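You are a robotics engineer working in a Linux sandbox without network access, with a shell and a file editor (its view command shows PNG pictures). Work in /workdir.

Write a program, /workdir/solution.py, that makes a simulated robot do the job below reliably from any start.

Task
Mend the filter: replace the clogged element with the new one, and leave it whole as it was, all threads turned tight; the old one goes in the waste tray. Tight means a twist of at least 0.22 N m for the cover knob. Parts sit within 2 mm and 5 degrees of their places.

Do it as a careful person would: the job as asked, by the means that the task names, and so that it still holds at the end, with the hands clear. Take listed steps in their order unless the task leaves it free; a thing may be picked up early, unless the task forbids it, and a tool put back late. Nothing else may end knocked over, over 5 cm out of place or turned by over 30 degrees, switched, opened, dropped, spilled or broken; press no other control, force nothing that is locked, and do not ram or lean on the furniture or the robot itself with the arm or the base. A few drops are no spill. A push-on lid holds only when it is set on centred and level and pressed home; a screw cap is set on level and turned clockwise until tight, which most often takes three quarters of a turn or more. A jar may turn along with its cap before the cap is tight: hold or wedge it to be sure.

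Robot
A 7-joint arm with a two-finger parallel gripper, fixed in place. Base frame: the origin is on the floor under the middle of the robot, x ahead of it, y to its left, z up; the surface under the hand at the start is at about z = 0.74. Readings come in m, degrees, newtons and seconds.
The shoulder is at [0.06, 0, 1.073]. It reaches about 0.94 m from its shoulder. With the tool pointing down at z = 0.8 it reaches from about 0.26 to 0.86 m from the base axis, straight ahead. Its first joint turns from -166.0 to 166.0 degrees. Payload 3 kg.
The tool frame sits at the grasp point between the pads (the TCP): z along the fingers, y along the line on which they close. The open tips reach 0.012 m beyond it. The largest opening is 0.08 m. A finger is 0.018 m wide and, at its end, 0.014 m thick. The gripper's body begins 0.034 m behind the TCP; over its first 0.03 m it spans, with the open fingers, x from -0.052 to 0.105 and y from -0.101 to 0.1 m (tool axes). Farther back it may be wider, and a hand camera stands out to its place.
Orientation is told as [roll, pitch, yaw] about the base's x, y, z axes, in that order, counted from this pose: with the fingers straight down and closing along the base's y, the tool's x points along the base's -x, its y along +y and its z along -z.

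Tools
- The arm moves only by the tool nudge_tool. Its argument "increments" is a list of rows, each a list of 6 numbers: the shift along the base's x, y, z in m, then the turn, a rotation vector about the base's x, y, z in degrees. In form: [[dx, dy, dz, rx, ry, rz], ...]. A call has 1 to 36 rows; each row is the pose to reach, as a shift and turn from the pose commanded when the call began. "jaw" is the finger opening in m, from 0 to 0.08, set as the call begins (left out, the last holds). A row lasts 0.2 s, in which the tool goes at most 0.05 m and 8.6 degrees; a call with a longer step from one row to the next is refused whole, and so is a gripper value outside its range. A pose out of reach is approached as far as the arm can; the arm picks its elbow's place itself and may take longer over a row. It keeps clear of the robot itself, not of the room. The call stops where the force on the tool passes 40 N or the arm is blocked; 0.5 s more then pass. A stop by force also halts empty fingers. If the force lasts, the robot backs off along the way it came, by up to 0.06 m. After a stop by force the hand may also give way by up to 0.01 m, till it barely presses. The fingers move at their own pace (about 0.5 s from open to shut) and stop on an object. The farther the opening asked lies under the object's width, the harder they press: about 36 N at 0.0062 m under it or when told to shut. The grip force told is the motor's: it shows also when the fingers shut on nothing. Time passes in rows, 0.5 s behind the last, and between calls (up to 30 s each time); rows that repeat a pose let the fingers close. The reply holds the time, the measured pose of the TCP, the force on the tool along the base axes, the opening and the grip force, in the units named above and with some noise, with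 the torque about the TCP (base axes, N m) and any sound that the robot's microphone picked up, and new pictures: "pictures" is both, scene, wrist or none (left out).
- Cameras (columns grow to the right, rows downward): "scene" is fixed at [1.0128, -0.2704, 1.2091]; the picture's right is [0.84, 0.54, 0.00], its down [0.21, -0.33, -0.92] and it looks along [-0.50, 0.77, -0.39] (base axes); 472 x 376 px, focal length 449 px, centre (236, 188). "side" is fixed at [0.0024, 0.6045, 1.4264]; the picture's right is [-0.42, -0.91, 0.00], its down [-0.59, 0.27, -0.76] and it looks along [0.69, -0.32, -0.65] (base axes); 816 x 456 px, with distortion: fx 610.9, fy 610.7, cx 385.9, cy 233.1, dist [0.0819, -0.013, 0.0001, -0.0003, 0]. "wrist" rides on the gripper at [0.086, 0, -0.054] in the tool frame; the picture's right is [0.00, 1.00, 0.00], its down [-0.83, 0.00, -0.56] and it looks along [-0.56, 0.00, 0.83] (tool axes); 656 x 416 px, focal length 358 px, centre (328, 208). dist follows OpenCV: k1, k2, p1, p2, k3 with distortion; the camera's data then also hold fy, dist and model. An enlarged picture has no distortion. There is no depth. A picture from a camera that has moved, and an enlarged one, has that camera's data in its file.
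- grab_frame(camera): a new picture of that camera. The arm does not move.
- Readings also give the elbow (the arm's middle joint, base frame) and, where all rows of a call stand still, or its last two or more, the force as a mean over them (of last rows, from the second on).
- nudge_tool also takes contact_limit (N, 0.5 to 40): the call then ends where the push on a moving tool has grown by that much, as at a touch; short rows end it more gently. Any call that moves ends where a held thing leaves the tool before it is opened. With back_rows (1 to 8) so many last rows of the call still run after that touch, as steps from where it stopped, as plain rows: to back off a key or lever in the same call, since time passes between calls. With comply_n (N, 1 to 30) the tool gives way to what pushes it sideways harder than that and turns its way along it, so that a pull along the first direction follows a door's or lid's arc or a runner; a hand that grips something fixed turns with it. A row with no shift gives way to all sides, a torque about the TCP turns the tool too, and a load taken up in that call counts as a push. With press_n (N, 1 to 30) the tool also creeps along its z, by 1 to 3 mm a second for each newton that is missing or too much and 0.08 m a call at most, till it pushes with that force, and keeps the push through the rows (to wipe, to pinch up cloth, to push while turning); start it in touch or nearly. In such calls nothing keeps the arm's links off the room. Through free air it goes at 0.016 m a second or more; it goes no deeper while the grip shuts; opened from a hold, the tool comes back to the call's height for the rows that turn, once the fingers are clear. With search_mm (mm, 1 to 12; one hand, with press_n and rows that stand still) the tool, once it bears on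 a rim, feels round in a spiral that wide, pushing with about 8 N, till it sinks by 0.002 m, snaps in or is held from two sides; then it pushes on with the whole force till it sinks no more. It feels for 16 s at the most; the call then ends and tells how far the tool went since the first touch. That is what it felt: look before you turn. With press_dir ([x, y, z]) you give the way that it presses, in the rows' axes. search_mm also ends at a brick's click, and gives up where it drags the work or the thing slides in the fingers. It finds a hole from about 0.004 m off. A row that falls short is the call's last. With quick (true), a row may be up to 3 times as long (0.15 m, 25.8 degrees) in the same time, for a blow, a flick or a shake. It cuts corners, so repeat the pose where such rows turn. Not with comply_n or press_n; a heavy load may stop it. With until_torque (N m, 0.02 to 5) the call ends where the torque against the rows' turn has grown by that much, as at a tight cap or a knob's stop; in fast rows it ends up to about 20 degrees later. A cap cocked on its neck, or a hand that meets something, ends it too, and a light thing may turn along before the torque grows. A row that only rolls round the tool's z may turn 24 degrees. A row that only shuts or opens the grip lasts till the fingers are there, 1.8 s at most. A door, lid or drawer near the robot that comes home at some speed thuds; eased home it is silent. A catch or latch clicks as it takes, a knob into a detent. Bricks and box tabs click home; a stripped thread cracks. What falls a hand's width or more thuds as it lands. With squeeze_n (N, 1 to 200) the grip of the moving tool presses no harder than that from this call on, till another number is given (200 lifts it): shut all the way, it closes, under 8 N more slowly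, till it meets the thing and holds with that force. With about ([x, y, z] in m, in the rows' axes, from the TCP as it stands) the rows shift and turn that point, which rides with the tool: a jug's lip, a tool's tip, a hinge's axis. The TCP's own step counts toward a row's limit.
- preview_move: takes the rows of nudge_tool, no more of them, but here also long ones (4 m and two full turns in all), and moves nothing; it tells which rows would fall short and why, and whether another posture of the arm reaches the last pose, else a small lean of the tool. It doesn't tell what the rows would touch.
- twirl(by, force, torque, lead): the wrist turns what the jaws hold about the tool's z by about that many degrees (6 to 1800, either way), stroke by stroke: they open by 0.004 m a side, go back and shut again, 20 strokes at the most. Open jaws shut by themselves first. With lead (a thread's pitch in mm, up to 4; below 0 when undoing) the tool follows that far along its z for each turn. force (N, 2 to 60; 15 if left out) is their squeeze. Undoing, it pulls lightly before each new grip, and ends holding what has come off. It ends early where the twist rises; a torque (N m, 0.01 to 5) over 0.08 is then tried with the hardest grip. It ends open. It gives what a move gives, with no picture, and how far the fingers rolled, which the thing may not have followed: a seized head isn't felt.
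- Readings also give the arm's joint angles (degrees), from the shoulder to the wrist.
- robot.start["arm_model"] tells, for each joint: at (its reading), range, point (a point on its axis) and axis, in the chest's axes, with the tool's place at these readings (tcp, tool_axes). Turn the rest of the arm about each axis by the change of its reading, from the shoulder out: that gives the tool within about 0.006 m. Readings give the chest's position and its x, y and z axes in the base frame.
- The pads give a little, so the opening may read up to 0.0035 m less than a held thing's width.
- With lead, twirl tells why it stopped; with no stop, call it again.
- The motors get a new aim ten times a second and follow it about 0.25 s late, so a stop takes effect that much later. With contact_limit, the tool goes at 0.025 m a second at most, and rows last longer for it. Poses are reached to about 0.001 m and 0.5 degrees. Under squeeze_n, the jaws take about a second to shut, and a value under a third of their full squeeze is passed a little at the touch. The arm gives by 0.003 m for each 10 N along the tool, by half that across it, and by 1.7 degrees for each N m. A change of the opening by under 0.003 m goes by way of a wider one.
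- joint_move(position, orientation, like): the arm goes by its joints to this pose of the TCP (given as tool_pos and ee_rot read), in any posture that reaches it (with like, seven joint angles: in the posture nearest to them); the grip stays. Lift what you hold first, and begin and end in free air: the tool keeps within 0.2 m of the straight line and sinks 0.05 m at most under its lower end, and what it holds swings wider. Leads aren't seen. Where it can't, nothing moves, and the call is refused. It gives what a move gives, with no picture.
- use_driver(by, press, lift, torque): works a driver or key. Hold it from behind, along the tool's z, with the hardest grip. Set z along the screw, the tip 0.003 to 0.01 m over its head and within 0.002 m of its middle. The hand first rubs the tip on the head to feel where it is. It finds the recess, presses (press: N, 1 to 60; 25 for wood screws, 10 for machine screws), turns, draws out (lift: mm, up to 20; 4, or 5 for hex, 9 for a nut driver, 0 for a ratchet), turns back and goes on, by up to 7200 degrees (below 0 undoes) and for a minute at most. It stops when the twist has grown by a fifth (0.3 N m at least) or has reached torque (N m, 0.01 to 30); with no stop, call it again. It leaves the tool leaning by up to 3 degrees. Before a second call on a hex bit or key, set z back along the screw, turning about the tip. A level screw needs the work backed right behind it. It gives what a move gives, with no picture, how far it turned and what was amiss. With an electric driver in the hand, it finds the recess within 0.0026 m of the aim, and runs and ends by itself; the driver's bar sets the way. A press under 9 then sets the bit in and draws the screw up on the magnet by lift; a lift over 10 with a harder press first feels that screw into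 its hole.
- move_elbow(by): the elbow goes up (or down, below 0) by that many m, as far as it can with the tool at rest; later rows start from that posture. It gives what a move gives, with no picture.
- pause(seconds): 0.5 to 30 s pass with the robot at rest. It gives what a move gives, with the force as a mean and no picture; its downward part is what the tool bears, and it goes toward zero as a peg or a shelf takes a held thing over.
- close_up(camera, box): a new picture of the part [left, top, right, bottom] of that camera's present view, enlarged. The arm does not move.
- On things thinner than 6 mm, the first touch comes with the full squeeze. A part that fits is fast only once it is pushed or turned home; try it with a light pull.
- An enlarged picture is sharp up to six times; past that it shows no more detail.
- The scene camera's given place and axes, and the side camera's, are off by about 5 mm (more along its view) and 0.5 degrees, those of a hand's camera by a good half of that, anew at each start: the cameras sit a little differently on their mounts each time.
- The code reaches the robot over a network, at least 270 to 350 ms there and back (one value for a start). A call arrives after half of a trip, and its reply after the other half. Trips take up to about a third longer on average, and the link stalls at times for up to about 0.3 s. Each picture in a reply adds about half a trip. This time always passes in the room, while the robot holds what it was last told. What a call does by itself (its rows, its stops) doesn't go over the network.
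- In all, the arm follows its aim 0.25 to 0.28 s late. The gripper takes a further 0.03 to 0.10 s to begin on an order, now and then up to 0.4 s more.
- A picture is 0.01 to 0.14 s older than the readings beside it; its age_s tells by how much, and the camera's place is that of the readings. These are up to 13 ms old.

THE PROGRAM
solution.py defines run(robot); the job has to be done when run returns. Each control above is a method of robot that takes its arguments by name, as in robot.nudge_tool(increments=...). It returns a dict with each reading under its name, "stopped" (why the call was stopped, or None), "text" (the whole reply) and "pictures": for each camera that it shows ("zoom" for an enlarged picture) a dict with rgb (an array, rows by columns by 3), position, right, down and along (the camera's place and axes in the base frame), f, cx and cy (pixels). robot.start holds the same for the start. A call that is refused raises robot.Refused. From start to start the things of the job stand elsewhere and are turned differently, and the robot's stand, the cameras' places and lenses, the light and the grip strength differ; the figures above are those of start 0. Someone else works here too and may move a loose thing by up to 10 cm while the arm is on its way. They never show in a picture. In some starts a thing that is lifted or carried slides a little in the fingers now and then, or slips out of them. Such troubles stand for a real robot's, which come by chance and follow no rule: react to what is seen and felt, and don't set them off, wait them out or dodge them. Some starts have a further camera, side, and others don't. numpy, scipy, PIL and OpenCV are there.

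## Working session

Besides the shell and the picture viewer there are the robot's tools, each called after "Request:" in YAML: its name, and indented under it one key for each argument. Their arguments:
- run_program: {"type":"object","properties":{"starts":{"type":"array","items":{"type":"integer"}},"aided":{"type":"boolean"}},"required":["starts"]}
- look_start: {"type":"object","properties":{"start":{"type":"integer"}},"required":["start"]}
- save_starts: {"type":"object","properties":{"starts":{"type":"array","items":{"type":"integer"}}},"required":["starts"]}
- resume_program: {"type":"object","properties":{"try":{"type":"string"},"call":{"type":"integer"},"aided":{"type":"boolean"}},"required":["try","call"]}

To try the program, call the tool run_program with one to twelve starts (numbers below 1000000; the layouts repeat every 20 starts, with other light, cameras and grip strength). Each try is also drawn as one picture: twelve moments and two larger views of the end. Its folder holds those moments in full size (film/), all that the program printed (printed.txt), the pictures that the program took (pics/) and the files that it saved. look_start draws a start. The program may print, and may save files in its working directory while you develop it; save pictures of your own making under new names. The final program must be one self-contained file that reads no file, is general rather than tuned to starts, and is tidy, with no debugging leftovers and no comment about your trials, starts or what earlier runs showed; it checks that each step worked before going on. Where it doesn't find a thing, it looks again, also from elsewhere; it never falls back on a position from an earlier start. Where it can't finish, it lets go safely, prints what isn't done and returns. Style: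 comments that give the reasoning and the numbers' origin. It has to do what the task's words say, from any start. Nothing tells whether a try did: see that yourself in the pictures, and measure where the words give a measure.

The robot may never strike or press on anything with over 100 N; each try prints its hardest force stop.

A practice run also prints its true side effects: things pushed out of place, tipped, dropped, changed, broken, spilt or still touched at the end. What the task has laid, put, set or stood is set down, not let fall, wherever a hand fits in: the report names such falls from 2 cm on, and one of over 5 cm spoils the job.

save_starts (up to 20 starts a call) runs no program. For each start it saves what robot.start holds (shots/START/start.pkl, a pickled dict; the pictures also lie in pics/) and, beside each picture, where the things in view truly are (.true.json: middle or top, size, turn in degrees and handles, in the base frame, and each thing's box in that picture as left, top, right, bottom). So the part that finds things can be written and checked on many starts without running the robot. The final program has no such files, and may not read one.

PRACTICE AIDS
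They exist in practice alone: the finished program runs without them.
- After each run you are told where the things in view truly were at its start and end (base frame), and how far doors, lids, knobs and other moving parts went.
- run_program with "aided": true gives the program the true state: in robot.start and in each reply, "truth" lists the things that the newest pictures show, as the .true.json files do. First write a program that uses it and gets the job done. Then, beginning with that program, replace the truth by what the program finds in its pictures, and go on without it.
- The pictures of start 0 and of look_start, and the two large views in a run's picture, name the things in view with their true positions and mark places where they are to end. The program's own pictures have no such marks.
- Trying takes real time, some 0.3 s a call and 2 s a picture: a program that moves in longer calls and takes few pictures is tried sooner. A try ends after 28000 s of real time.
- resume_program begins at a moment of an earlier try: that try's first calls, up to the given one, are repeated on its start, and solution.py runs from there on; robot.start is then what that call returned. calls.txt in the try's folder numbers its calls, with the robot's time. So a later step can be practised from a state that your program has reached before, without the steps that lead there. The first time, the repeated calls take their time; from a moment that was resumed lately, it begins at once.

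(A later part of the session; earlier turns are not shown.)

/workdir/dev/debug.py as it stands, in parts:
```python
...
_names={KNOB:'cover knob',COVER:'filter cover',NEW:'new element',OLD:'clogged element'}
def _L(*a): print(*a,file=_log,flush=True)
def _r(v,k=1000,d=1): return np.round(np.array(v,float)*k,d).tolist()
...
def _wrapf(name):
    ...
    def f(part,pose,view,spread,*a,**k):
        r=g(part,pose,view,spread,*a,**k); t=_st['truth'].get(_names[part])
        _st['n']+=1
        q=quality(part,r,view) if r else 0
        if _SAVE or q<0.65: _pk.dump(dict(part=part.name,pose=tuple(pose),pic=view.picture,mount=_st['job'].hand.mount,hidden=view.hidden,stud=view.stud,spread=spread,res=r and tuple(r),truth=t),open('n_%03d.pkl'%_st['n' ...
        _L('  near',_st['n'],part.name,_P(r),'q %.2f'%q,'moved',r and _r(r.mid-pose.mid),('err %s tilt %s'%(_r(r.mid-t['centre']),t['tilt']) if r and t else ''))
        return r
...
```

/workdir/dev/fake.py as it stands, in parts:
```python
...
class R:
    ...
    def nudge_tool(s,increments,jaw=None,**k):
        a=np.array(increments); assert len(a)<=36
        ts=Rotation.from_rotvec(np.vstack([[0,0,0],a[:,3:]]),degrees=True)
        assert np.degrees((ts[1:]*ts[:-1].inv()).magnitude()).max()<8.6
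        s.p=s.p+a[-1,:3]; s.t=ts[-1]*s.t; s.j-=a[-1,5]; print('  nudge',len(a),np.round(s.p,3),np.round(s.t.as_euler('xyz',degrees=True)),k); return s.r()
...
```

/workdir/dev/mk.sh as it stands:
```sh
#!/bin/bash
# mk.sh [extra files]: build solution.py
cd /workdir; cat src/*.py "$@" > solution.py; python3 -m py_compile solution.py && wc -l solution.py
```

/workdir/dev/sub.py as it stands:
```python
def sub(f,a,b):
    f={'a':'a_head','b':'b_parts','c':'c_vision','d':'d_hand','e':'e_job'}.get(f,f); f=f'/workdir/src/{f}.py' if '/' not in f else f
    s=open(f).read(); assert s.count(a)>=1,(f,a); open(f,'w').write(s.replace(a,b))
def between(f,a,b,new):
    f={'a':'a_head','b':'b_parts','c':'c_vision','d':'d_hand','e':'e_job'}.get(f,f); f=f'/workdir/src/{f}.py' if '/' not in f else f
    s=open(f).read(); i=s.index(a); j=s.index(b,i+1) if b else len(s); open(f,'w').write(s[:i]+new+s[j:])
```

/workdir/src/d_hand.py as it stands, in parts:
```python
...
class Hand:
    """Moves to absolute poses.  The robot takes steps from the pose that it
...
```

View /workdir/runs/028_start104/film.png

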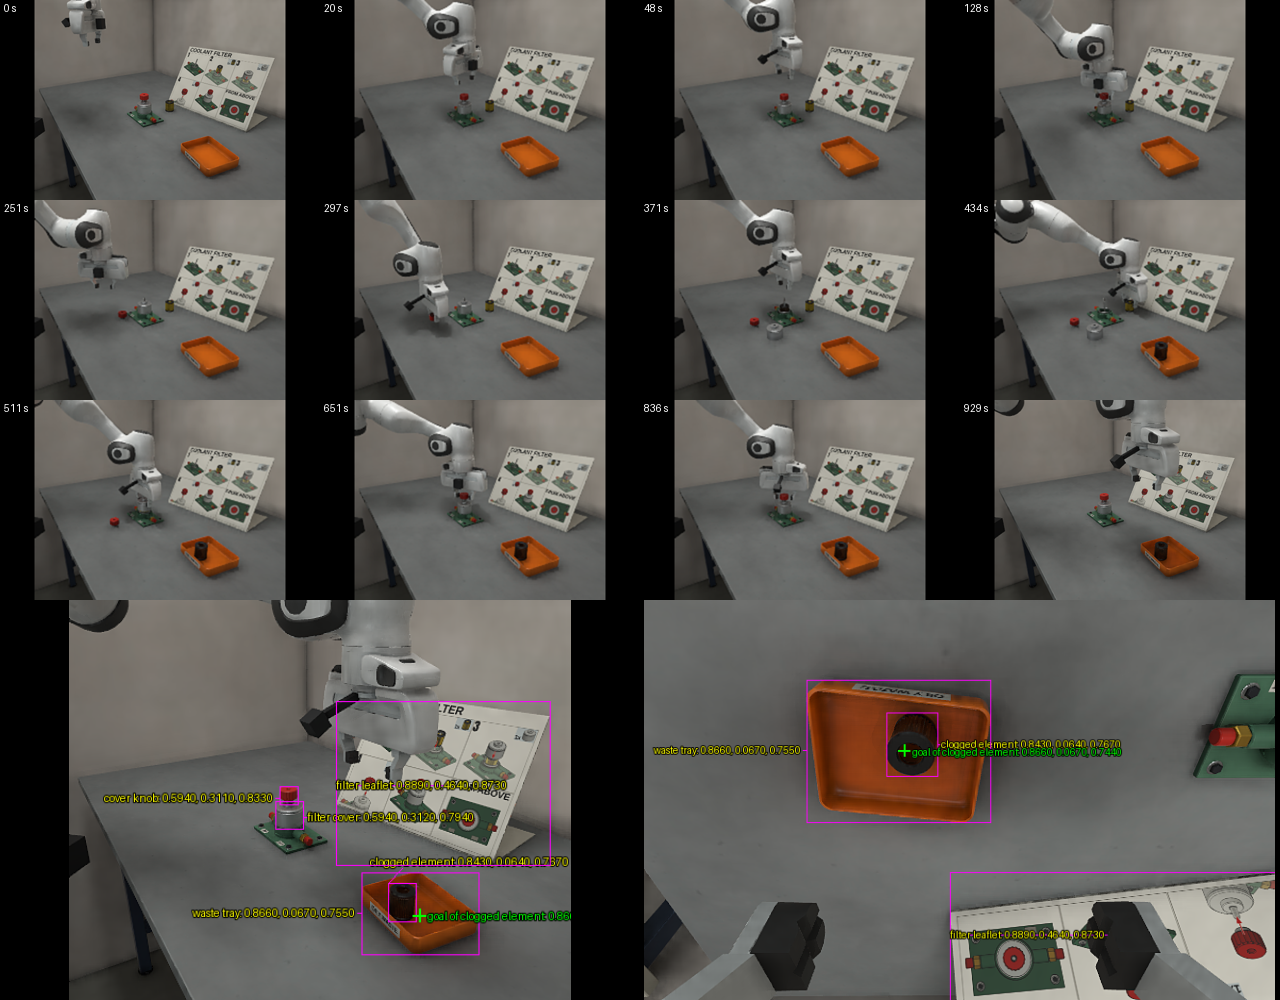

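```bash
cd /workdir; cat > dev/inject.py <<'EOF'


# ======================= development only: lets go of the load now and then
import random as _rnd
_call0 = Hand.call
_inj = dict(n=0, rng=None)
def _call(self, control, **k):
    if _inj['rng'] is None:
        _inj['rng'] = _rnd.Random(int(self.robot.start['pictures']['wrist']['rgb'].sum()))
    rng = _inj['rng']; job = _st['job']
    if (control == 'nudge_tool' and self.holding and job and job.grip and set(k) == {'increments'}
            and len(k['increments']) > 4 and _inj['n'] < 3 and rng.random() < 0.35):
        _inj['n'] += 1
        rows = np.array(k['increments']); i = rng.randrange(1, len(rows) - 1)
        self.robot.nudge_tool(increments=rows[:i].tolist())
        w = self.reading['width']
        self.robot.nudge_tool(increments=(rows[i:i + 3] - rows[i - 1]).tolist(), jaw=min(0.08, w + 0.01))
        self.reading = self.robot.nudge_tool(increments=[[0.0] * 6] * 3, jaw=0)
        _L('INJECTED drop of', job.grip[0].name, 'row', i, 'of', len(rows))
        self.aim, self.aim_turn = self.place, self.turn
        _, self.pitch, self.yaw = self.reading['ee_rot']
        t = [t for t in self.robot.grab_frame(camera='scene').get('truth', []) if t['name'] == _names[job.grip[0]]]
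        _L('  now', t and (_r(t[0]['centre']), t[0]['tilt']))
        raise Dropped
    return _call0(self, control, **k)
Hand.call = _call
EOF
python3 - <<'EOF'
import sys; sys.path.insert(0,'dev')
from sub import *
sub('dev/debug.py',"('err %s tilt %s'%(_r(r.mid-t['centre']),t['tilt'])","('err %s tilt %s yaw %s'%(_r(r.mid-t['centre']),t['tilt'],t['yaw'])")
EOF
dev/mk.sh dev/debug.py dev/inject.py
```

```text
1407 solution.py
```

Request:
run_program:
  starts: [20,21,22,23,24,25,27,28,29,30,31,32]
  aided: true

```text
start 20: the program ran to its end; ended at 782 s after 202 calls; force stops 1, the hardest at 40 N; side effects: none; picture: runs/029_start20/film.png
truly, at the start (base frame, m): new element middle [0.515, 0.57, 0.763], turned -135.0 degrees; filter cover middle [0.559, 0.417, 0.794], turned -45.0 degrees; cover knob middle [0.559, 0.417, 0.833], turned -45.0 degrees; waste tray inside top [0.696, 0.264, 0.744], turned -63.0 degrees
truly, at the end (base frame, m): new element middle [0.515, 0.57, 0.763], turned -135.0 degrees; filter cover middle [-0.019, 0.857, 0.762], turned -71.0 degrees; cover knob middle [0.46, 0.319, 0.755], turned 15.0 degrees; clogged element middle [0.559, 0.417, 0.777], turned -45.0 degrees; waste tray inside top [0.696, 0.264, 0.744], turned -63.0 degrees; waste tray middle [0.696, 0.264, 0.755], turned -63.0 degrees
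Done: find the filter, the new element and the tray.
The knob slipped out of the fingers; looking for it.
The knob slipped out of the fingers; looking for it.
Done: undo the knob.
The cover slipped out of the fingers; looking for it.
Stopped, as the cover wasn't found. Not done: take the cover off; put the clogged element in the tray; fit the new element; fit the cover; screw the knob on; turn the knob tight; see that the clogged element is still in the tray.

start 21: the program ran to its end; ended at 1011 s after 385 calls; force stops 0; side effects: none; picture: runs/029_start21/film.png
truly, at the start (base frame, m): new element middle [0.473, 0.143, 0.763], turned -168.0 degrees; filter cover middle [0.59, -0.05, 0.794], turned -90.0 degrees; cover knob middle [0.59, -0.05, 0.833], turned -90.0 degrees; waste tray inside top [0.578, -0.282, 0.744], turned -87.0 degrees
truly, at the end (base frame, m): new element middle [0.59, -0.05, 0.777], turned -167.0 degrees; filter cover middle [0.59, -0.05, 0.794], turned -76.0 degrees; cover knob middle [0.59, -0.05, 0.833], turned -92.0 degrees; clogged element middle [0.579, -0.282, 0.767], turned -116.0 degrees; waste tray inside top [0.578, -0.282, 0.744], turned -87.0 degrees; waste tray middle [0.578, -0.282, 0.755], turned -87.0 degrees
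Done: find the filter, the new element and the tray.
The knob slipped out of the fingers; looking for it.
Done: undo the knob.
The cover slipped out of the fingers; looking for it.
The cover slipped out of the fingers; looking for it.
Done: take the cover off.
Done: put the clogged element in the tray.
Done: fit the new element.
Done: fit the cover.
Done: screw the knob on.
The knob holds 0.27 N m.
Done: turn the knob tight.
Done: see that the clogged element is still in the tray.

start 22: the program ran to its end; ended at 998 s after 374 calls; force stops 0; side effects: none; picture: runs/029_start22/film.png
truly, at the start (base frame, m): new element middle [0.166, 0.555, 0.763], turned 87.0 degrees; filter cover middle [0.488, 0.417, 0.794], turned -45.0 degrees; cover knob middle [0.488, 0.417, 0.833], turned -45.0 degrees; waste tray inside top [0.661, 0.2, 0.744], turned -61.0 degrees; filter leaflet middle [0.62, 0.629, 0.873], turned -54.0 degrees
truly, at the end (base frame, m): new element middle [0.488, 0.417, 0.777], turned 88.0 degrees; filter cover middle [0.488, 0.417, 0.794], turned -56.0 degrees; cover knob middle [0.488, 0.417, 0.833], turned -45.0 degrees; clogged element middle [0.658, 0.21, 0.763], turned 107.0 degrees; waste tray inside top [0.661, 0.2, 0.744], turned -61.0 degrees; waste tray middle [0.661, 0.2, 0.755], turned -61.0 degrees; filter leaflet middle [0.62, 0.629, 0.873], turned -54.0 degrees
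Done: find the filter, the new element and the tray.
Done: undo the knob.
Done: take the cover off.
The clogged element slipped out of the fingers; looking for it.
Done: put the clogged element in the tray.
The new element slipped out of the fingers; looking for it.
Done: fit the new element.
Done: fit the cover.
Done: screw the knob on.
The knob holds 0.28 N m.
Done: turn the knob tight.
Done: see that the clogged element is still in the tray.

start 23: the program ran to its end; ended at 1000 s after 353 calls; force stops 0; side effects: none; picture: runs/029_start23/film.png
truly, at the start (base frame, m): new element middle [0.574, 0.167, 0.763], turned 96.0 degrees; filter cover middle [0.59, -0.05, 0.794], turned -90.0 degrees; cover knob middle [0.59, -0.05, 0.833], turned -90.0 degrees; waste tray inside top [0.66, -0.381, 0.744], turned -59.0 degrees; waste tray middle [0.66, -0.381, 0.755], turned -59.0 degrees
truly, at the end (base frame, m): new element middle [0.59, -0.05, 0.777], turned 97.0 degrees; filter cover middle [0.59, -0.05, 0.794], turned -89.0 degrees; cover knob middle [0.59, -0.05, 0.833], turned -152.0 degrees; clogged element middle [0.662, -0.382, 0.767], turned -120.0 degrees; waste tray inside top [0.66, -0.381, 0.744], turned -59.0 degrees; waste tray middle [0.66, -0.381, 0.755], turned -59.0 degrees
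Done: find the filter, the new element and the tray.
Done: undo the knob.
The cover slipped out of the fingers; looking for it.
Done: take the cover off.
Done: put the clogged element in the tray.
Done: fit the new element.
Done: fit the cover.
Done: screw the knob on.
The knob holds 0.28 N m.
Done: turn the knob tight.
Done: see that the clogged element is still in the tray.

start 24: the program ran to its end; ended at 1025 s after 388 calls; force stops 0; side effects: none; picture: runs/029_start24/film.png
truly, at the start (base frame, m): new element middle [0.686, 0.411, 0.763], turned -90.0 degrees; filter cover middle [0.594, 0.311, 0.794], turned -45.0 degrees; cover knob middle [0.594, 0.311, 0.833], turned -45.0 degrees; waste tray inside top [0.866, 0.067, 0.744], turned -52.0 degrees
truly, at the end (base frame, m): new element middle [0.594, 0.311, 0.777], turned 120.0 degrees; filter cover middle [0.594, 0.311, 0.794], turned -29.0 degrees; cover knob middle [0.594, 0.311, 0.833], turned -23.0 degrees; clogged element middle [0.842, 0.066, 0.767], turned -86.0 degrees; waste tray inside top [0.866, 0.067, 0.744], turned -52.0 degrees; waste tray middle [0.866, 0.067, 0.755], turned -52.0 degrees; filter leaflet middle [0.889, 0.464, 0.873], turned -35.0 degrees
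Done: find the filter, the new element and the tray.
Done: undo the knob.
Done: take the cover off.
Done: put the clogged element in the tray.
The new element slipped out of the fingers; looking for it.
Done: fit the new element.
Done: fit the cover.
Done: screw the knob on.
The knob holds 0.28 N m.
Done: turn the knob tight.
Done: see that the clogged element is still in the tray.

start 25: the program ran to its end; ended at 1165 s after 452 calls; force stops 2, the hardest at 40 N; side effects: none; picture: runs/029_start25/film.png
truly, at the start (base frame, m): new element middle [0.484, 0.207, 0.763], turned 63.0 degrees; filter cover middle [0.59, -0.15, 0.794], turned -90.0 degrees; cover knob middle [0.59, -0.15, 0.833], turned -90.0 degrees; waste tray inside top [0.521, -0.424, 0.744], turned -90.0 degrees
truly, at the end (base frame, m): new element middle [0.59, -0.15, 0.777], turned 63.0 degrees; filter cover middle [0.59, -0.15, 0.794], turned -57.0 degrees; cover knob middle [0.59, -0.15, 0.833], turned 87.0 degrees; clogged element middle [0.523, -0.425, 0.767], turned -129.0 degrees; waste tray inside top [0.521, -0.424, 0.744], turned -90.0 degrees; waste tray middle [0.521, -0.424, 0.755], turned -90.0 degrees
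Done: find the filter, the new element and the tray.
Done: undo the knob.
The cover slipped out of the fingers; looking for it.
The cover slipped out of the fingers; looking for it.
Done: take the cover off.
Done: put the clogged element in the tray.
The new element slipped out of the fingers; looking for it.
Done: fit the new element.
Done: fit the cover.
Done: screw the knob on.
The knob holds 0.26 N m.
Done: turn the knob tight.
Done: see that the clogged element is still in the tray.

start 27: the program ran to its end; ended at 1169 s after 508 calls; force stops 1, the hardest at 40 N; side effects: none; picture: runs/029_start27/film.png
truly, at the start (base frame, m): new element middle [0.598, 0.083, 0.763], turned 167.0 degrees; filter cover middle [0.59, -0.1, 0.794], turned -90.0 degrees; cover knob middle [0.59, -0.1, 0.833], turned -90.0 degrees; waste tray inside top [0.591, -0.319, 0.744], turned -121.0 degrees; waste tray middle [0.591, -0.319, 0.755], turned -121.0 degrees
truly, at the end (base frame, m): new element middle [0.589, -0.1, 0.777], turned -108.0 degrees; filter cover middle [0.59, -0.1, 0.794], turned -90.0 degrees; cover knob middle [0.59, -0.1, 0.833], turned 106.0 degrees; clogged element middle [0.593, -0.32, 0.767], turned -118.0 degrees; waste tray inside top [0.591, -0.319, 0.744], turned -121.0 degrees; waste tray middle [0.591, -0.319, 0.755], turned -121.0 degrees; filter leaflet middle [0.936, -0.135, 0.873], turned -91.0 degrees
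Done: find the filter, the new element and the tray.
Done: undo the knob.
Done: take the cover off.
Done: put the clogged element in the tray.
The new element slipped out of the fingers; looking for it.
The new element slipped out of the fingers; looking for it.
Done: fit the new element.
Done: fit the cover.
The knob slipped out of the fingers; looking for it.
Done: screw the knob on.
The knob holds 0.26 N m.
Done: turn the knob tight.
Done: see that the clogged element is still in the tray.

start 28: the program ran to its end; ended at 1293 s after 608 calls; force stops 1, the hardest at 40 N; side effects: none; picture: runs/029_start28/film.png
truly, at the start (base frame, m): new element middle [0.718, 0.352, 0.763], turned 90.0 degrees; filter cover middle [0.59, 0.0, 0.794], turned -90.0 degrees; cover knob middle [0.59, 0.0, 0.833], turned -90.0 degrees; waste tray inside top [0.547, -0.326, 0.744], turned -104.0 degrees; waste tray middle [0.547, -0.326, 0.755], turned -104.0 degrees
truly, at the end (base frame, m): new element middle [0.591, 0.0, 0.777], turned 90.0 degrees; filter cover middle [0.59, 0.0, 0.794], turned -90.0 degrees; cover knob middle [0.59, 0.0, 0.833], turned -55.0 degrees; clogged element middle [0.55, -0.325, 0.767], turned 160.0 degrees; waste tray inside top [0.547, -0.326, 0.744], turned -104.0 degrees; waste tray middle [0.547, -0.326, 0.755], turned -104.0 degrees
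Done: find the filter, the new element and the tray.
The knob slipped out of the fingers; looking for it.
The knob slipped out of the fingers; looking for it.
Done: undo the knob.
Done: take the cover off.
The clogged element slipped out of the fingers; looking for it.
Done: put the clogged element in the tray.
Done: fit the new element.
Done: fit the cover.
Done: screw the knob on.
The knob holds 0.23 N m.
Done: turn the knob tight.
Done: see that the clogged element is still in the tray.

start 29: the program ran to its end; ended at 936 s after 362 calls; force stops 2, the hardest at 40 N; side effects: none; picture: runs/029_start29/film.png
truly, at the start (base frame, m): new element middle [0.589, -0.021, 0.763], turned 63.0 degrees; filter cover middle [0.59, -0.2, 0.794], turned -90.0 degrees; cover knob middle [0.59, -0.2, 0.833], turned -90.0 degrees; waste tray inside top [0.62, -0.444, 0.744], turned -102.0 degrees
truly, at the end (base frame, m): new element middle [0.591, -0.2, 0.777], turned 63.0 degrees; filter cover middle [0.59, -0.2, 0.794], turned -90.0 degrees; cover knob middle [0.59, -0.2, 0.833], turned -136.0 degrees; clogged element middle [0.621, -0.444, 0.767], turned -125.0 degrees; waste tray inside top [0.62, -0.444, 0.744], turned -102.0 degrees; waste tray middle [0.62, -0.444, 0.755], turned -102.0 degrees; filter leaflet middle [0.869, -0.132, 0.873], turned -108.0 degrees
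Done: find the filter, the new element and the tray.
Done: undo the knob.
Done: take the cover off.
Done: put the clogged element in the tray.
The new element slipped out of the fingers; looking for it.
Done: fit the new element.
Done: fit the cover.
Done: screw the knob on.
The knob holds 0.25 N m.
Done: turn the knob tight.
Done: see that the clogged element is still in the tray.

start 30: the program ran to its end; ended at 495 s after 40 calls; force stops 0; side effects: none; picture: runs/029_start30/film.png
truly, at the start (base frame, m): new element middle [0.39, 0.612, 0.763], turned 103.0 degrees; filter cover middle [0.488, 0.488, 0.794], turned -45.0 degrees; cover knob middle [0.488, 0.488, 0.833], turned -45.0 degrees; waste tray inside top [0.655, 0.227, 0.744], turned -47.0 degrees
truly, at the end (base frame, m): new element middle [0.39, 0.612, 0.763], turned 103.0 degrees; filter cover middle [0.488, 0.488, 0.794], turned -45.0 degrees; cover knob middle [0.488, 0.488, 0.84], turned 15.0 degrees; waste tray inside top [0.655, 0.227, 0.744], turned -47.0 degrees; filter leaflet middle [0.599, 0.731, 0.873], turned -33.0 degrees; waste tray middle [0.655, 0.227, 0.755], turned -47.0 degrees
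Done: find the filter, the new element and the tray.
Stopped, as the knob doesn't come off. Not done: undo the knob; take the cover off; put the clogged element in the tray; fit the new element; fit the cover; screw the knob on; turn the knob tight; see that the clogged element is still in the tray.

start 31: the program ran to its end; ended at 327 s after 75 calls; force stops 0; side effects: none; picture: runs/029_start31/film.png
truly, at the start (base frame, m): new element middle [0.329, 0.589, 0.763], turned 75.0 degrees; filter cover middle [0.488, 0.417, 0.794], turned -45.0 degrees; cover knob middle [0.488, 0.417, 0.833], turned -45.0 degrees; waste tray inside top [0.817, 0.319, 0.744], turned -50.0 degrees
truly, at the end (base frame, m): new element middle [0.329, 0.589, 0.763], turned 75.0 degrees; filter cover middle [0.488, 0.417, 0.794], turned -45.0 degrees; cover knob middle [0.178, 0.061, 0.063], turned 115.0 degrees; waste tray inside top [0.817, 0.319, 0.744], turned -50.0 degrees
Done: find the filter, the new element and the tray.
The knob slipped out of the fingers; looking for it.
Stopped, as the knob wasn't found. Not done: undo the knob; take the cover off; put the clogged element in the tray; fit the new element; fit the cover; screw the knob on; turn the knob tight; see that the clogged element is still in the tray.

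start 32: the program ran to its end; ended at 802 s after 304 calls; force stops 0; side effects: none; picture: runs/029_start32/film.png
truly, at the start (base frame, m): new element middle [0.598, 0.195, 0.763], turned -99.0 degrees; filter cover middle [0.59, -0.05, 0.794], turned -90.0 degrees; cover knob middle [0.59, -0.05, 0.833], turned -90.0 degrees; waste tray inside top [0.751, -0.347, 0.744], turned -112.0 degrees
truly, at the end (base frame, m): new element middle [0.598, 0.195, 0.763], turned -99.0 degrees; filter cover middle [0.449, -0.049, 0.764], turned 167.0 degrees; cover knob middle [0.478, 0.07, 0.755], turned 89.0 degrees; clogged element middle [0.59, -0.05, 0.777], turned -90.0 degrees; waste tray inside top [0.751, -0.347, 0.744], turned -112.0 degrees; filter leaflet middle [0.876, -0.015, 0.873], turned -84.0 degrees
Done: find the filter, the new element and the tray.
Done: undo the knob.
The cover slipped out of the fingers; looking for it.
The cover slipped out of the fingers; looking for it.
Done: take the cover off.
Stopped, as the waste tray wasn't found. Not done: put the clogged element in the tray; fit the new element; fit the cover; screw the knob on; turn the knob tight; see that the clogged element is still in the tray.
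```

```bash
cd /workdir; sed -n '/> put_aside/,$p' runs/029_start30/log.txt | cut -c1-260; echo; echo ======32; sed -n '/> discard/,$p' runs/029_start32/log.txt | cut -c1-220; grep -n "find_tray" runs/029_start32/log.txt; ls runs/029_start32/pics | tail -15
```

```text
> put_aside knob #21 wall 48
   #22 nudge 12  50.2 [488.9, 491.4, 936.9] [-0.1, 0.0, 44.9] F [-0.3, -0.4, -0.4] w 0.08   
  near 14 knob [488.2, 488.1, 832.0] tilt 0.5@47 q 0.86 moved [-0.0, -0.1, -0.3] err [0.2, 0.1, -1.0] tilt 0 yaw -45.0
> grasp knob [488.2, 488.1, 832.0] tilt 0.5@47 #23 wall 52
> plan_grip knob [488.2, 488.1, 832.0] tilt 0.5@47 #23 wall 52
< plan_grip (45.11405944824219, 0, np.float64(0.056400000000000006))
   #24 nudge 3 {'jaw': np.float64(0.056400000000000006)} 52.6 [489.1, 491.1, 937.0] [0.0, -0.1, 44.9] F [-0.2, -0.3, 0.4] w 0.0563   
   #25 nudge 5  54.5 [489.1, 486.5, 890.1] [0.0, -0.1, 44.9] F [-0.2, -0.3, -0.2] w 0.0563   
   #26 nudge 5 {'contact_limit': 4} 56.3 [488.3, 487.7, 869.2] [0.0, -0.1, 44.9] F [0.6, 1.0, 1.0] w 0.0563   
   #27 nudge 4 {'contact_limit': 4} 58.0 [488.1, 488.2, 850.2] [0.0, -0.1, 44.9] F [0.4, -0.4, -0.2] w 0.0563   
   #28 nudge 3 {'contact_limit': 4} 59.5 [488.0, 488.3, 838.8] [0.0, -0.1, 44.9] F [0.0, -0.3, 0.4] w 0.0563   
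  near 15 knob [488.1, 488.3, 833.0] tilt 0.3@52 q 0.74 moved [-0.0, 0.3, 1.0] err [0.1, 0.3, -0.0] tilt 0 yaw -45.0
   #30 nudge 5 {'jaw': 0, 'squeeze_n': 30} 63.1 [488.2, 488.1, 838.9] [0.1, -0.1, 44.9] F [-0.3, -0.7, 0.0] w 0.0352   
  near 16 knob [488.1, 488.4, 833.0] tilt 0.3@21 q 0.83 moved [0.0, 0.1, 0.0] err [0.1, 0.4, 0.0] tilt 0 yaw -45.0
< grasp True
> unscrew #31 wall 67
   #32 twirl 0 {'by': -1800, 'force': 30, 'lead': -1.25} 129.9 [488.8, 487.9, 842.1] [0.7, 0.0, -94.5] F [0.4, 0.1, 0.5] w 0.0549  ['fingers rolled: -940.0'] [8, 47, 46, 102, -44, 50, -191]
   #33 twirl 0 {'by': -1800, 'force': 30, 'lead': -1.25} 192.3 [488.2, 487.6, 845.3] [-0.2, 0.6, -93.4] F [-0.6, -0.2, -1.3] w 0.0549  ['fingers rolled: -720.0'] [6, 48, 49, 102, -45, 51, -192]
   #34 twirl 0 {'by': -1800, 'force': 30, 'lead': -1.25} 262.9 [487.8, 487.9, 848.7] [0.1, -0.9, 108.5] F [0.0, -0.5, 0.2] w 0.0544  ['fingers rolled: -622.0'] [26, 37, 24, 104, -20, 43, -48]
   #35 twirl 0 {'by': -1800, 'force': 30, 'lead': -1.25} 337.2 [487.8, 486.3, 859.5] [-0.2, 1.1, -88.3] F [0.3, -1.1, 0.0] w 0.0528  ['fingers rolled: -881.0'] [3, 48, 52, 103, -46, 52, -196]
   #36 twirl 0 {'by': -1800, 'force': 30, 'lead': -1.25} 408.4 [488.1, 488.4, 863.8] [0.0, 1.6, -91.0] F [0.4, -0.6, -0.9] w 0.0535  ['fingers rolled: -721.0'] [3, 47, 52, 103, -45, 52, -194]
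   #37 twirl 0 {'by': -1800, 'force': 30, 'lead': -1.25} 461.0 [488.2, 486.9, 865.0] [-0.7, -1.5, 123.7] F [0.2, -0.9, -0.4] w 0.0528 it turns too hard, or the strokes slip, at about 0.64 N m ['fingers rolled: -260.0'] [22, 36, 28, 105, -22, 44, -62]
   #38 twirl 0 {'by': -1800, 'force': 30, 'lead': -1.25} 489.9 [468.7, 468.7, 861.6] [-1.6, -0.4, -149.5] F [0.2, -0.1, 0.2] w 0.0 the grip shut on nothing ['fingers rolled: -102.0'] [7, 39, 45, 110, -35, 46, -140]
   #39 nudge 3 {'jaw': 0.08} 491.7 [468.7, 468.7, 861.6] [-1.6, -0.4, -149.5] F [-0.6, 0.4, 0.4] w 0.0797   
   #40 nudge 9  494.4 [468.5, 468.8, 988.9] [-0.1, -0.5, -149.5] F [0.6, -0.5, 0.0] w 0.0797   

======32
> discard #279 wall 947
> find_tray #279 wall 947
   #280 nudge 14  777.1 [447.3, -50.7, 893.0] [1.4, 8.4, -134.8] F [-0.1, -0.2, -0.4] w 0.0793  ['out of reach, approached as far as the arm can: row 2 (row 2: joint 5, 6 at its end (1 is at the shoulder); short by 0.001
   #281 move_ 0 {'by': 0.3} 778.3 [447.4, -50.8, 893.0] [1.4, 8.4, -134.8] F [-0.2, -0.2, 0.0] w 0.0793  ['out of reach, approached as far as the arm can: row 1'] [126, -20, -131, 129, 163, -33, -39]
   #283 nudge 14  780.3 [447.4, -50.8, 893.0] [1.4, 8.4, -134.8] F [1.3, 0.1, -0.4] w 0.0793  ['out of reach, approached as far as the arm can: row 2 (row 2: joint 5, 6 at its end (1 is at the shoulder); short by 0.0 m a
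   #284 move_ 0 {'by': 0.3} 781.5 [447.4, -50.8, 893.0] [1.4, 8.4, -134.8] F [-0.1, -0.2, 0.2] w 0.0793  ['out of reach, approached as far as the arm can: row 1'] [126, -20, -131, 129, 163, -33, -39]
   #286 nudge 14  783.4 [446.5, -50.4, 891.9] [1.5, 8.0, -134.8] F [-0.3, 0.0, -0.2] w 0.0793  ['out of reach, approached as far as the arm can: row 2 (row 2: joint 5, 6 at its end (1 is at the shoulder); short by 0.001 
   #287 move_ 0 {'by': 0.3} 784.6 [446.5, -50.6, 891.9] [1.5, 8.0, -134.8] F [-0.2, -0.1, -0.5] w 0.0793  ['out of reach, approached as far as the arm can: row 1'] [127, -20, -131, 129, 163, -33, -38]
   #289 nudge 14  786.5 [446.5, -50.6, 891.9] [1.5, 8.0, -134.8] F [-0.2, -0.9, 0.2] w 0.0793  ['out of reach, approached as far as the arm can: row 2 (row 2: joint 5, 6 at its end (1 is at the shoulder); short by 0.001 
   #290 move_ 0 {'by': 0.3} 787.6 [446.5, -50.6, 891.9] [1.5, 8.0, -134.8] F [0.0, 0.2, -0.9] w 0.0793  ['out of reach, approached as far as the arm can: row 1'] [127, -20, -131, 129, 163, -33, -38]
   #292 nudge 15  789.6 [445.6, -50.1, 892.1] [1.7, 7.5, -134.7] F [-0.5, 0.1, 1.3] w 0.0793  ['out of reach, approached as far as the arm can: row 2 (row 2: joint 5, 6 at its end (1 is at the shoulder); short by 0.001 m
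   #293 move_ 0 {'by': 0.3} 790.8 [445.6, -50.1, 892.1] [1.7, 7.5, -134.7] F [-0.3, -0.3, -0.8] w 0.0793  ['out of reach, approached as far as the arm can: row 1'] [128, -19, -132, 129, 162, -33, -37]
   #295 nudge 20  792.7 [445.9, -50.1, 890.8] [1.7, 7.5, -134.7] F [0.5, -0.6, -0.2] w 0.0793  ['out of reach, approached as far as the arm can: row 2 (row 2: joint 5, 6 at its end (1 is at the shoulder); short by 0.001 
   #296 move_ 0 {'by': 0.3} 793.9 [445.9, -50.1, 890.8] [1.7, 7.5, -134.7] F [1.0, -0.7, -0.2] w 0.0793  ['out of reach, approached as far as the arm can: row 1'] [128, -19, -132, 129, 162, -33, -37]
   #298 nudge 14  795.8 [444.5, -50.2, 890.9] [1.8, 7.0, -134.7] F [0.2, 0.5, -0.8] w 0.0793  ['out of reach, approached as far as the arm can: row 2 (row 2: joint 5, 6 at its end (1 is at the shoulder); short by 0.001 m
   #299 move_ 0 {'by': 0.3} 797.0 [444.5, -50.2, 890.9] [1.8, 7.0, -134.7] F [0.2, 0.3, -0.7] w 0.0793  ['out of reach, approached as far as the arm can: row 1'] [130, -19, -134, 129, 163, -33, -38]
   #301 nudge 14  798.9 [444.5, -50.2, 890.9] [1.8, 7.0, -134.7] F [-0.1, 0.6, -0.5] w 0.0793  ['out of reach, approached as far as the arm can: row 2 (row 2: joint 5, 6 at its end (1 is at the shoulder); short by 0.001 
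   #302 move_ 0 {'by': 0.3} 800.1 [444.5, -50.2, 890.9] [1.8, 7.0, -134.7] F [0.0, -0.4, 0.4] w 0.0793  ['out of reach, approached as far as the arm can: row 1'] [130, -19, -134, 129, 163, -33, -38]
   #304 nudge 7  801.8 [444.0, -49.9, 892.3] [1.8, 7.0, -134.7] F [0.0, 0.4, -0.1] w 0.0793  ['out of reach, approached as far as the arm can: row 1 (row 1: joint 5, 6 at its end (1 is at the shoulder); short by 0.012 m 
34:> find_tray #19 wall 38
37:< find_tray (array([ 0.75524622, -0.34117249,  0.74019697]), 152.62232971191406)
384:> find_tray #279 wall 947
312_wrist.png
315_wrist.json
315_wrist.png
318_wrist.json
318_wrist.png
321_wrist.json
321_wrist.png
324_wrist.json
324_wrist.png
327_wrist.json
327_wrist.png
330_wrist.json
330_wrist.png
333_wrist.json
333_wrist.png
```

```bash
cd /workdir; grep -A1 INJECTED runs/029_*/log.txt | grep -v '^--' | cut -c1-150; for s in 20 21 22 23 24 25 27 28 29; do echo $s $(sed -n '/< run_down/,$p' runs/029_start$s/log.txt | grep "near.*knob" | sed 's/.*yaw//' | tr '\n' ' ') $(grep -c "passed its limit" runs/029_start$s/log.txt) $(grep "held_twist 0" runs/029_start$s/log.txt | sed 's/.*held//'); done
```

```text
runs/029_start20/log.txt:INJECTED drop of knob row 4 of 11
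runs/029_start20/log.txt-  now ([424.0, 342.0, 758.0], 90)
runs/029_start20/log.txt:INJECTED drop of knob row 11 of 18
runs/029_start20/log.txt-  now ([412.0, 364.0, 758.0], 90)
runs/029_start21/log.txt:INJECTED drop of knob row 9 of 12
runs/029_start21/log.txt-  now ([475.0, -50.0, 755.0], 0)
runs/029_start21/log.txt:INJECTED drop of cover row 8 of 13
runs/029_start21/log.txt-  now ([508.0, -171.0, 764.0], 0)
runs/029_start21/log.txt:INJECTED drop of cover row 3 of 6
runs/029_start21/log.txt-  now ([465.0, -170.0, 764.0], 0)
runs/029_start22/log.txt:INJECTED drop of clogged element row 12 of 16
runs/029_start22/log.txt-  now ([642.0, 213.0, 764.0], 90)
runs/029_start22/log.txt:INJECTED drop of new element row 11 of 19
runs/029_start22/log.txt-  now ([370.0, 464.0, 763.0], 0)
runs/029_start23/log.txt:INJECTED drop of cover row 8 of 12
runs/029_start23/log.txt-  now ([476.0, -152.0, 764.0], 0)
runs/029_start24/log.txt:INJECTED drop of new element row 5 of 10
runs/029_start24/log.txt-  now ([645.0, 369.0, 763.0], 0)
runs/029_start25/log.txt:INJECTED drop of cover row 6 of 11
runs/029_start25/log.txt-  now ([370.0, -181.0, 764.0], 180)
runs/029_start25/log.txt:INJECTED drop of cover row 12 of 16
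runs/029_start25/log.txt-  now ([381.0, -300.0, 770.0], 90)
runs/029_start25/log.txt:INJECTED drop of new element row 6 of 20
runs/029_start25/log.txt-  now ([518.0, 94.0, 763.0], 0)
runs/029_start27/log.txt:INJECTED drop of new element row 8 of 12
runs/029_start27/log.txt-  now ([577.0, 57.0, 760.0], 90)
runs/029_start27/log.txt:INJECTED drop of new element row 9 of 16
runs/029_start27/log.txt-  now ([551.0, 82.0, 763.0], 0)
runs/029_start27/log.txt:INJECTED drop of knob row 8 of 10
runs/029_start27/log.txt-  now ([419.0, -6.0, 758.0], 90)
runs/029_start28/log.txt:INJECTED drop of knob row 6 of 11
runs/029_start28/log.txt-  now ([521.0, 37.0, 755.0], 0)
runs/029_start28/log.txt:INJECTED drop of knob row 2 of 5
runs/029_start28/log.txt-  now ([443.0, 4.0, 761.0], 110)
runs/029_start28/log.txt:INJECTED drop of clogged element row 12 of 20
runs/029_start28/log.txt-  now ([563.0, -216.0, 763.0], 0)
runs/029_start29/log.txt:INJECTED drop of new element row 3 of 12
runs/029_start29/log.txt-  now ([590.0, -54.0, 763.0], 0)
runs/029_start31/log.txt:INJECTED drop of knob row 3 of 11
runs/029_start31/log.txt-  now ([178.0, 61.0, 63.0], 90)
runs/029_start32/log.txt:INJECTED drop of cover row 6 of 11
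runs/029_start32/log.txt-  now ([322.0, -51.0, 764.0], 180)
runs/029_start32/log.txt:INJECTED drop of cover row 18 of 21
runs/029_start32/log.txt-  now ([357.0, -95.0, 764.0], 180)
20 1
21 -73.0 -73.0 -92.0 0 _twist 0.26799999999999996
22 -27.0 -27.0 -45.0 0 _twist 0.28049999999999997
23 -132.0 -132.0 -152.0 0 _twist 0.28300000000000003
24 -4.0 -4.0 -23.0 0 _twist 0.28275
25 107.0 107.0 87.0 2 _twist 0.264
27 near 91 knob None q 0.00 moved None -134.0 near 93 knob None q 0.00 moved None near 94 knob None q 0.00 moved None -134.0 -134.0 near 97 knob None q 0.00 moved None -134.0 -134.0 -134.0 -133.0 -133.0 150.0 150.0 150.0 150.0 150.0 150.0 150.0 150.0 150.0 150.0 150.0 150.0 150.0 122.0 122.0 122.0 106.0 1 _twist 0.25525000000000003
28 -38.0 -38.0 -55.0 1 _twist 0.23325
29 -117.0 -117.0 -136.0 2 _twist 0.2475
```

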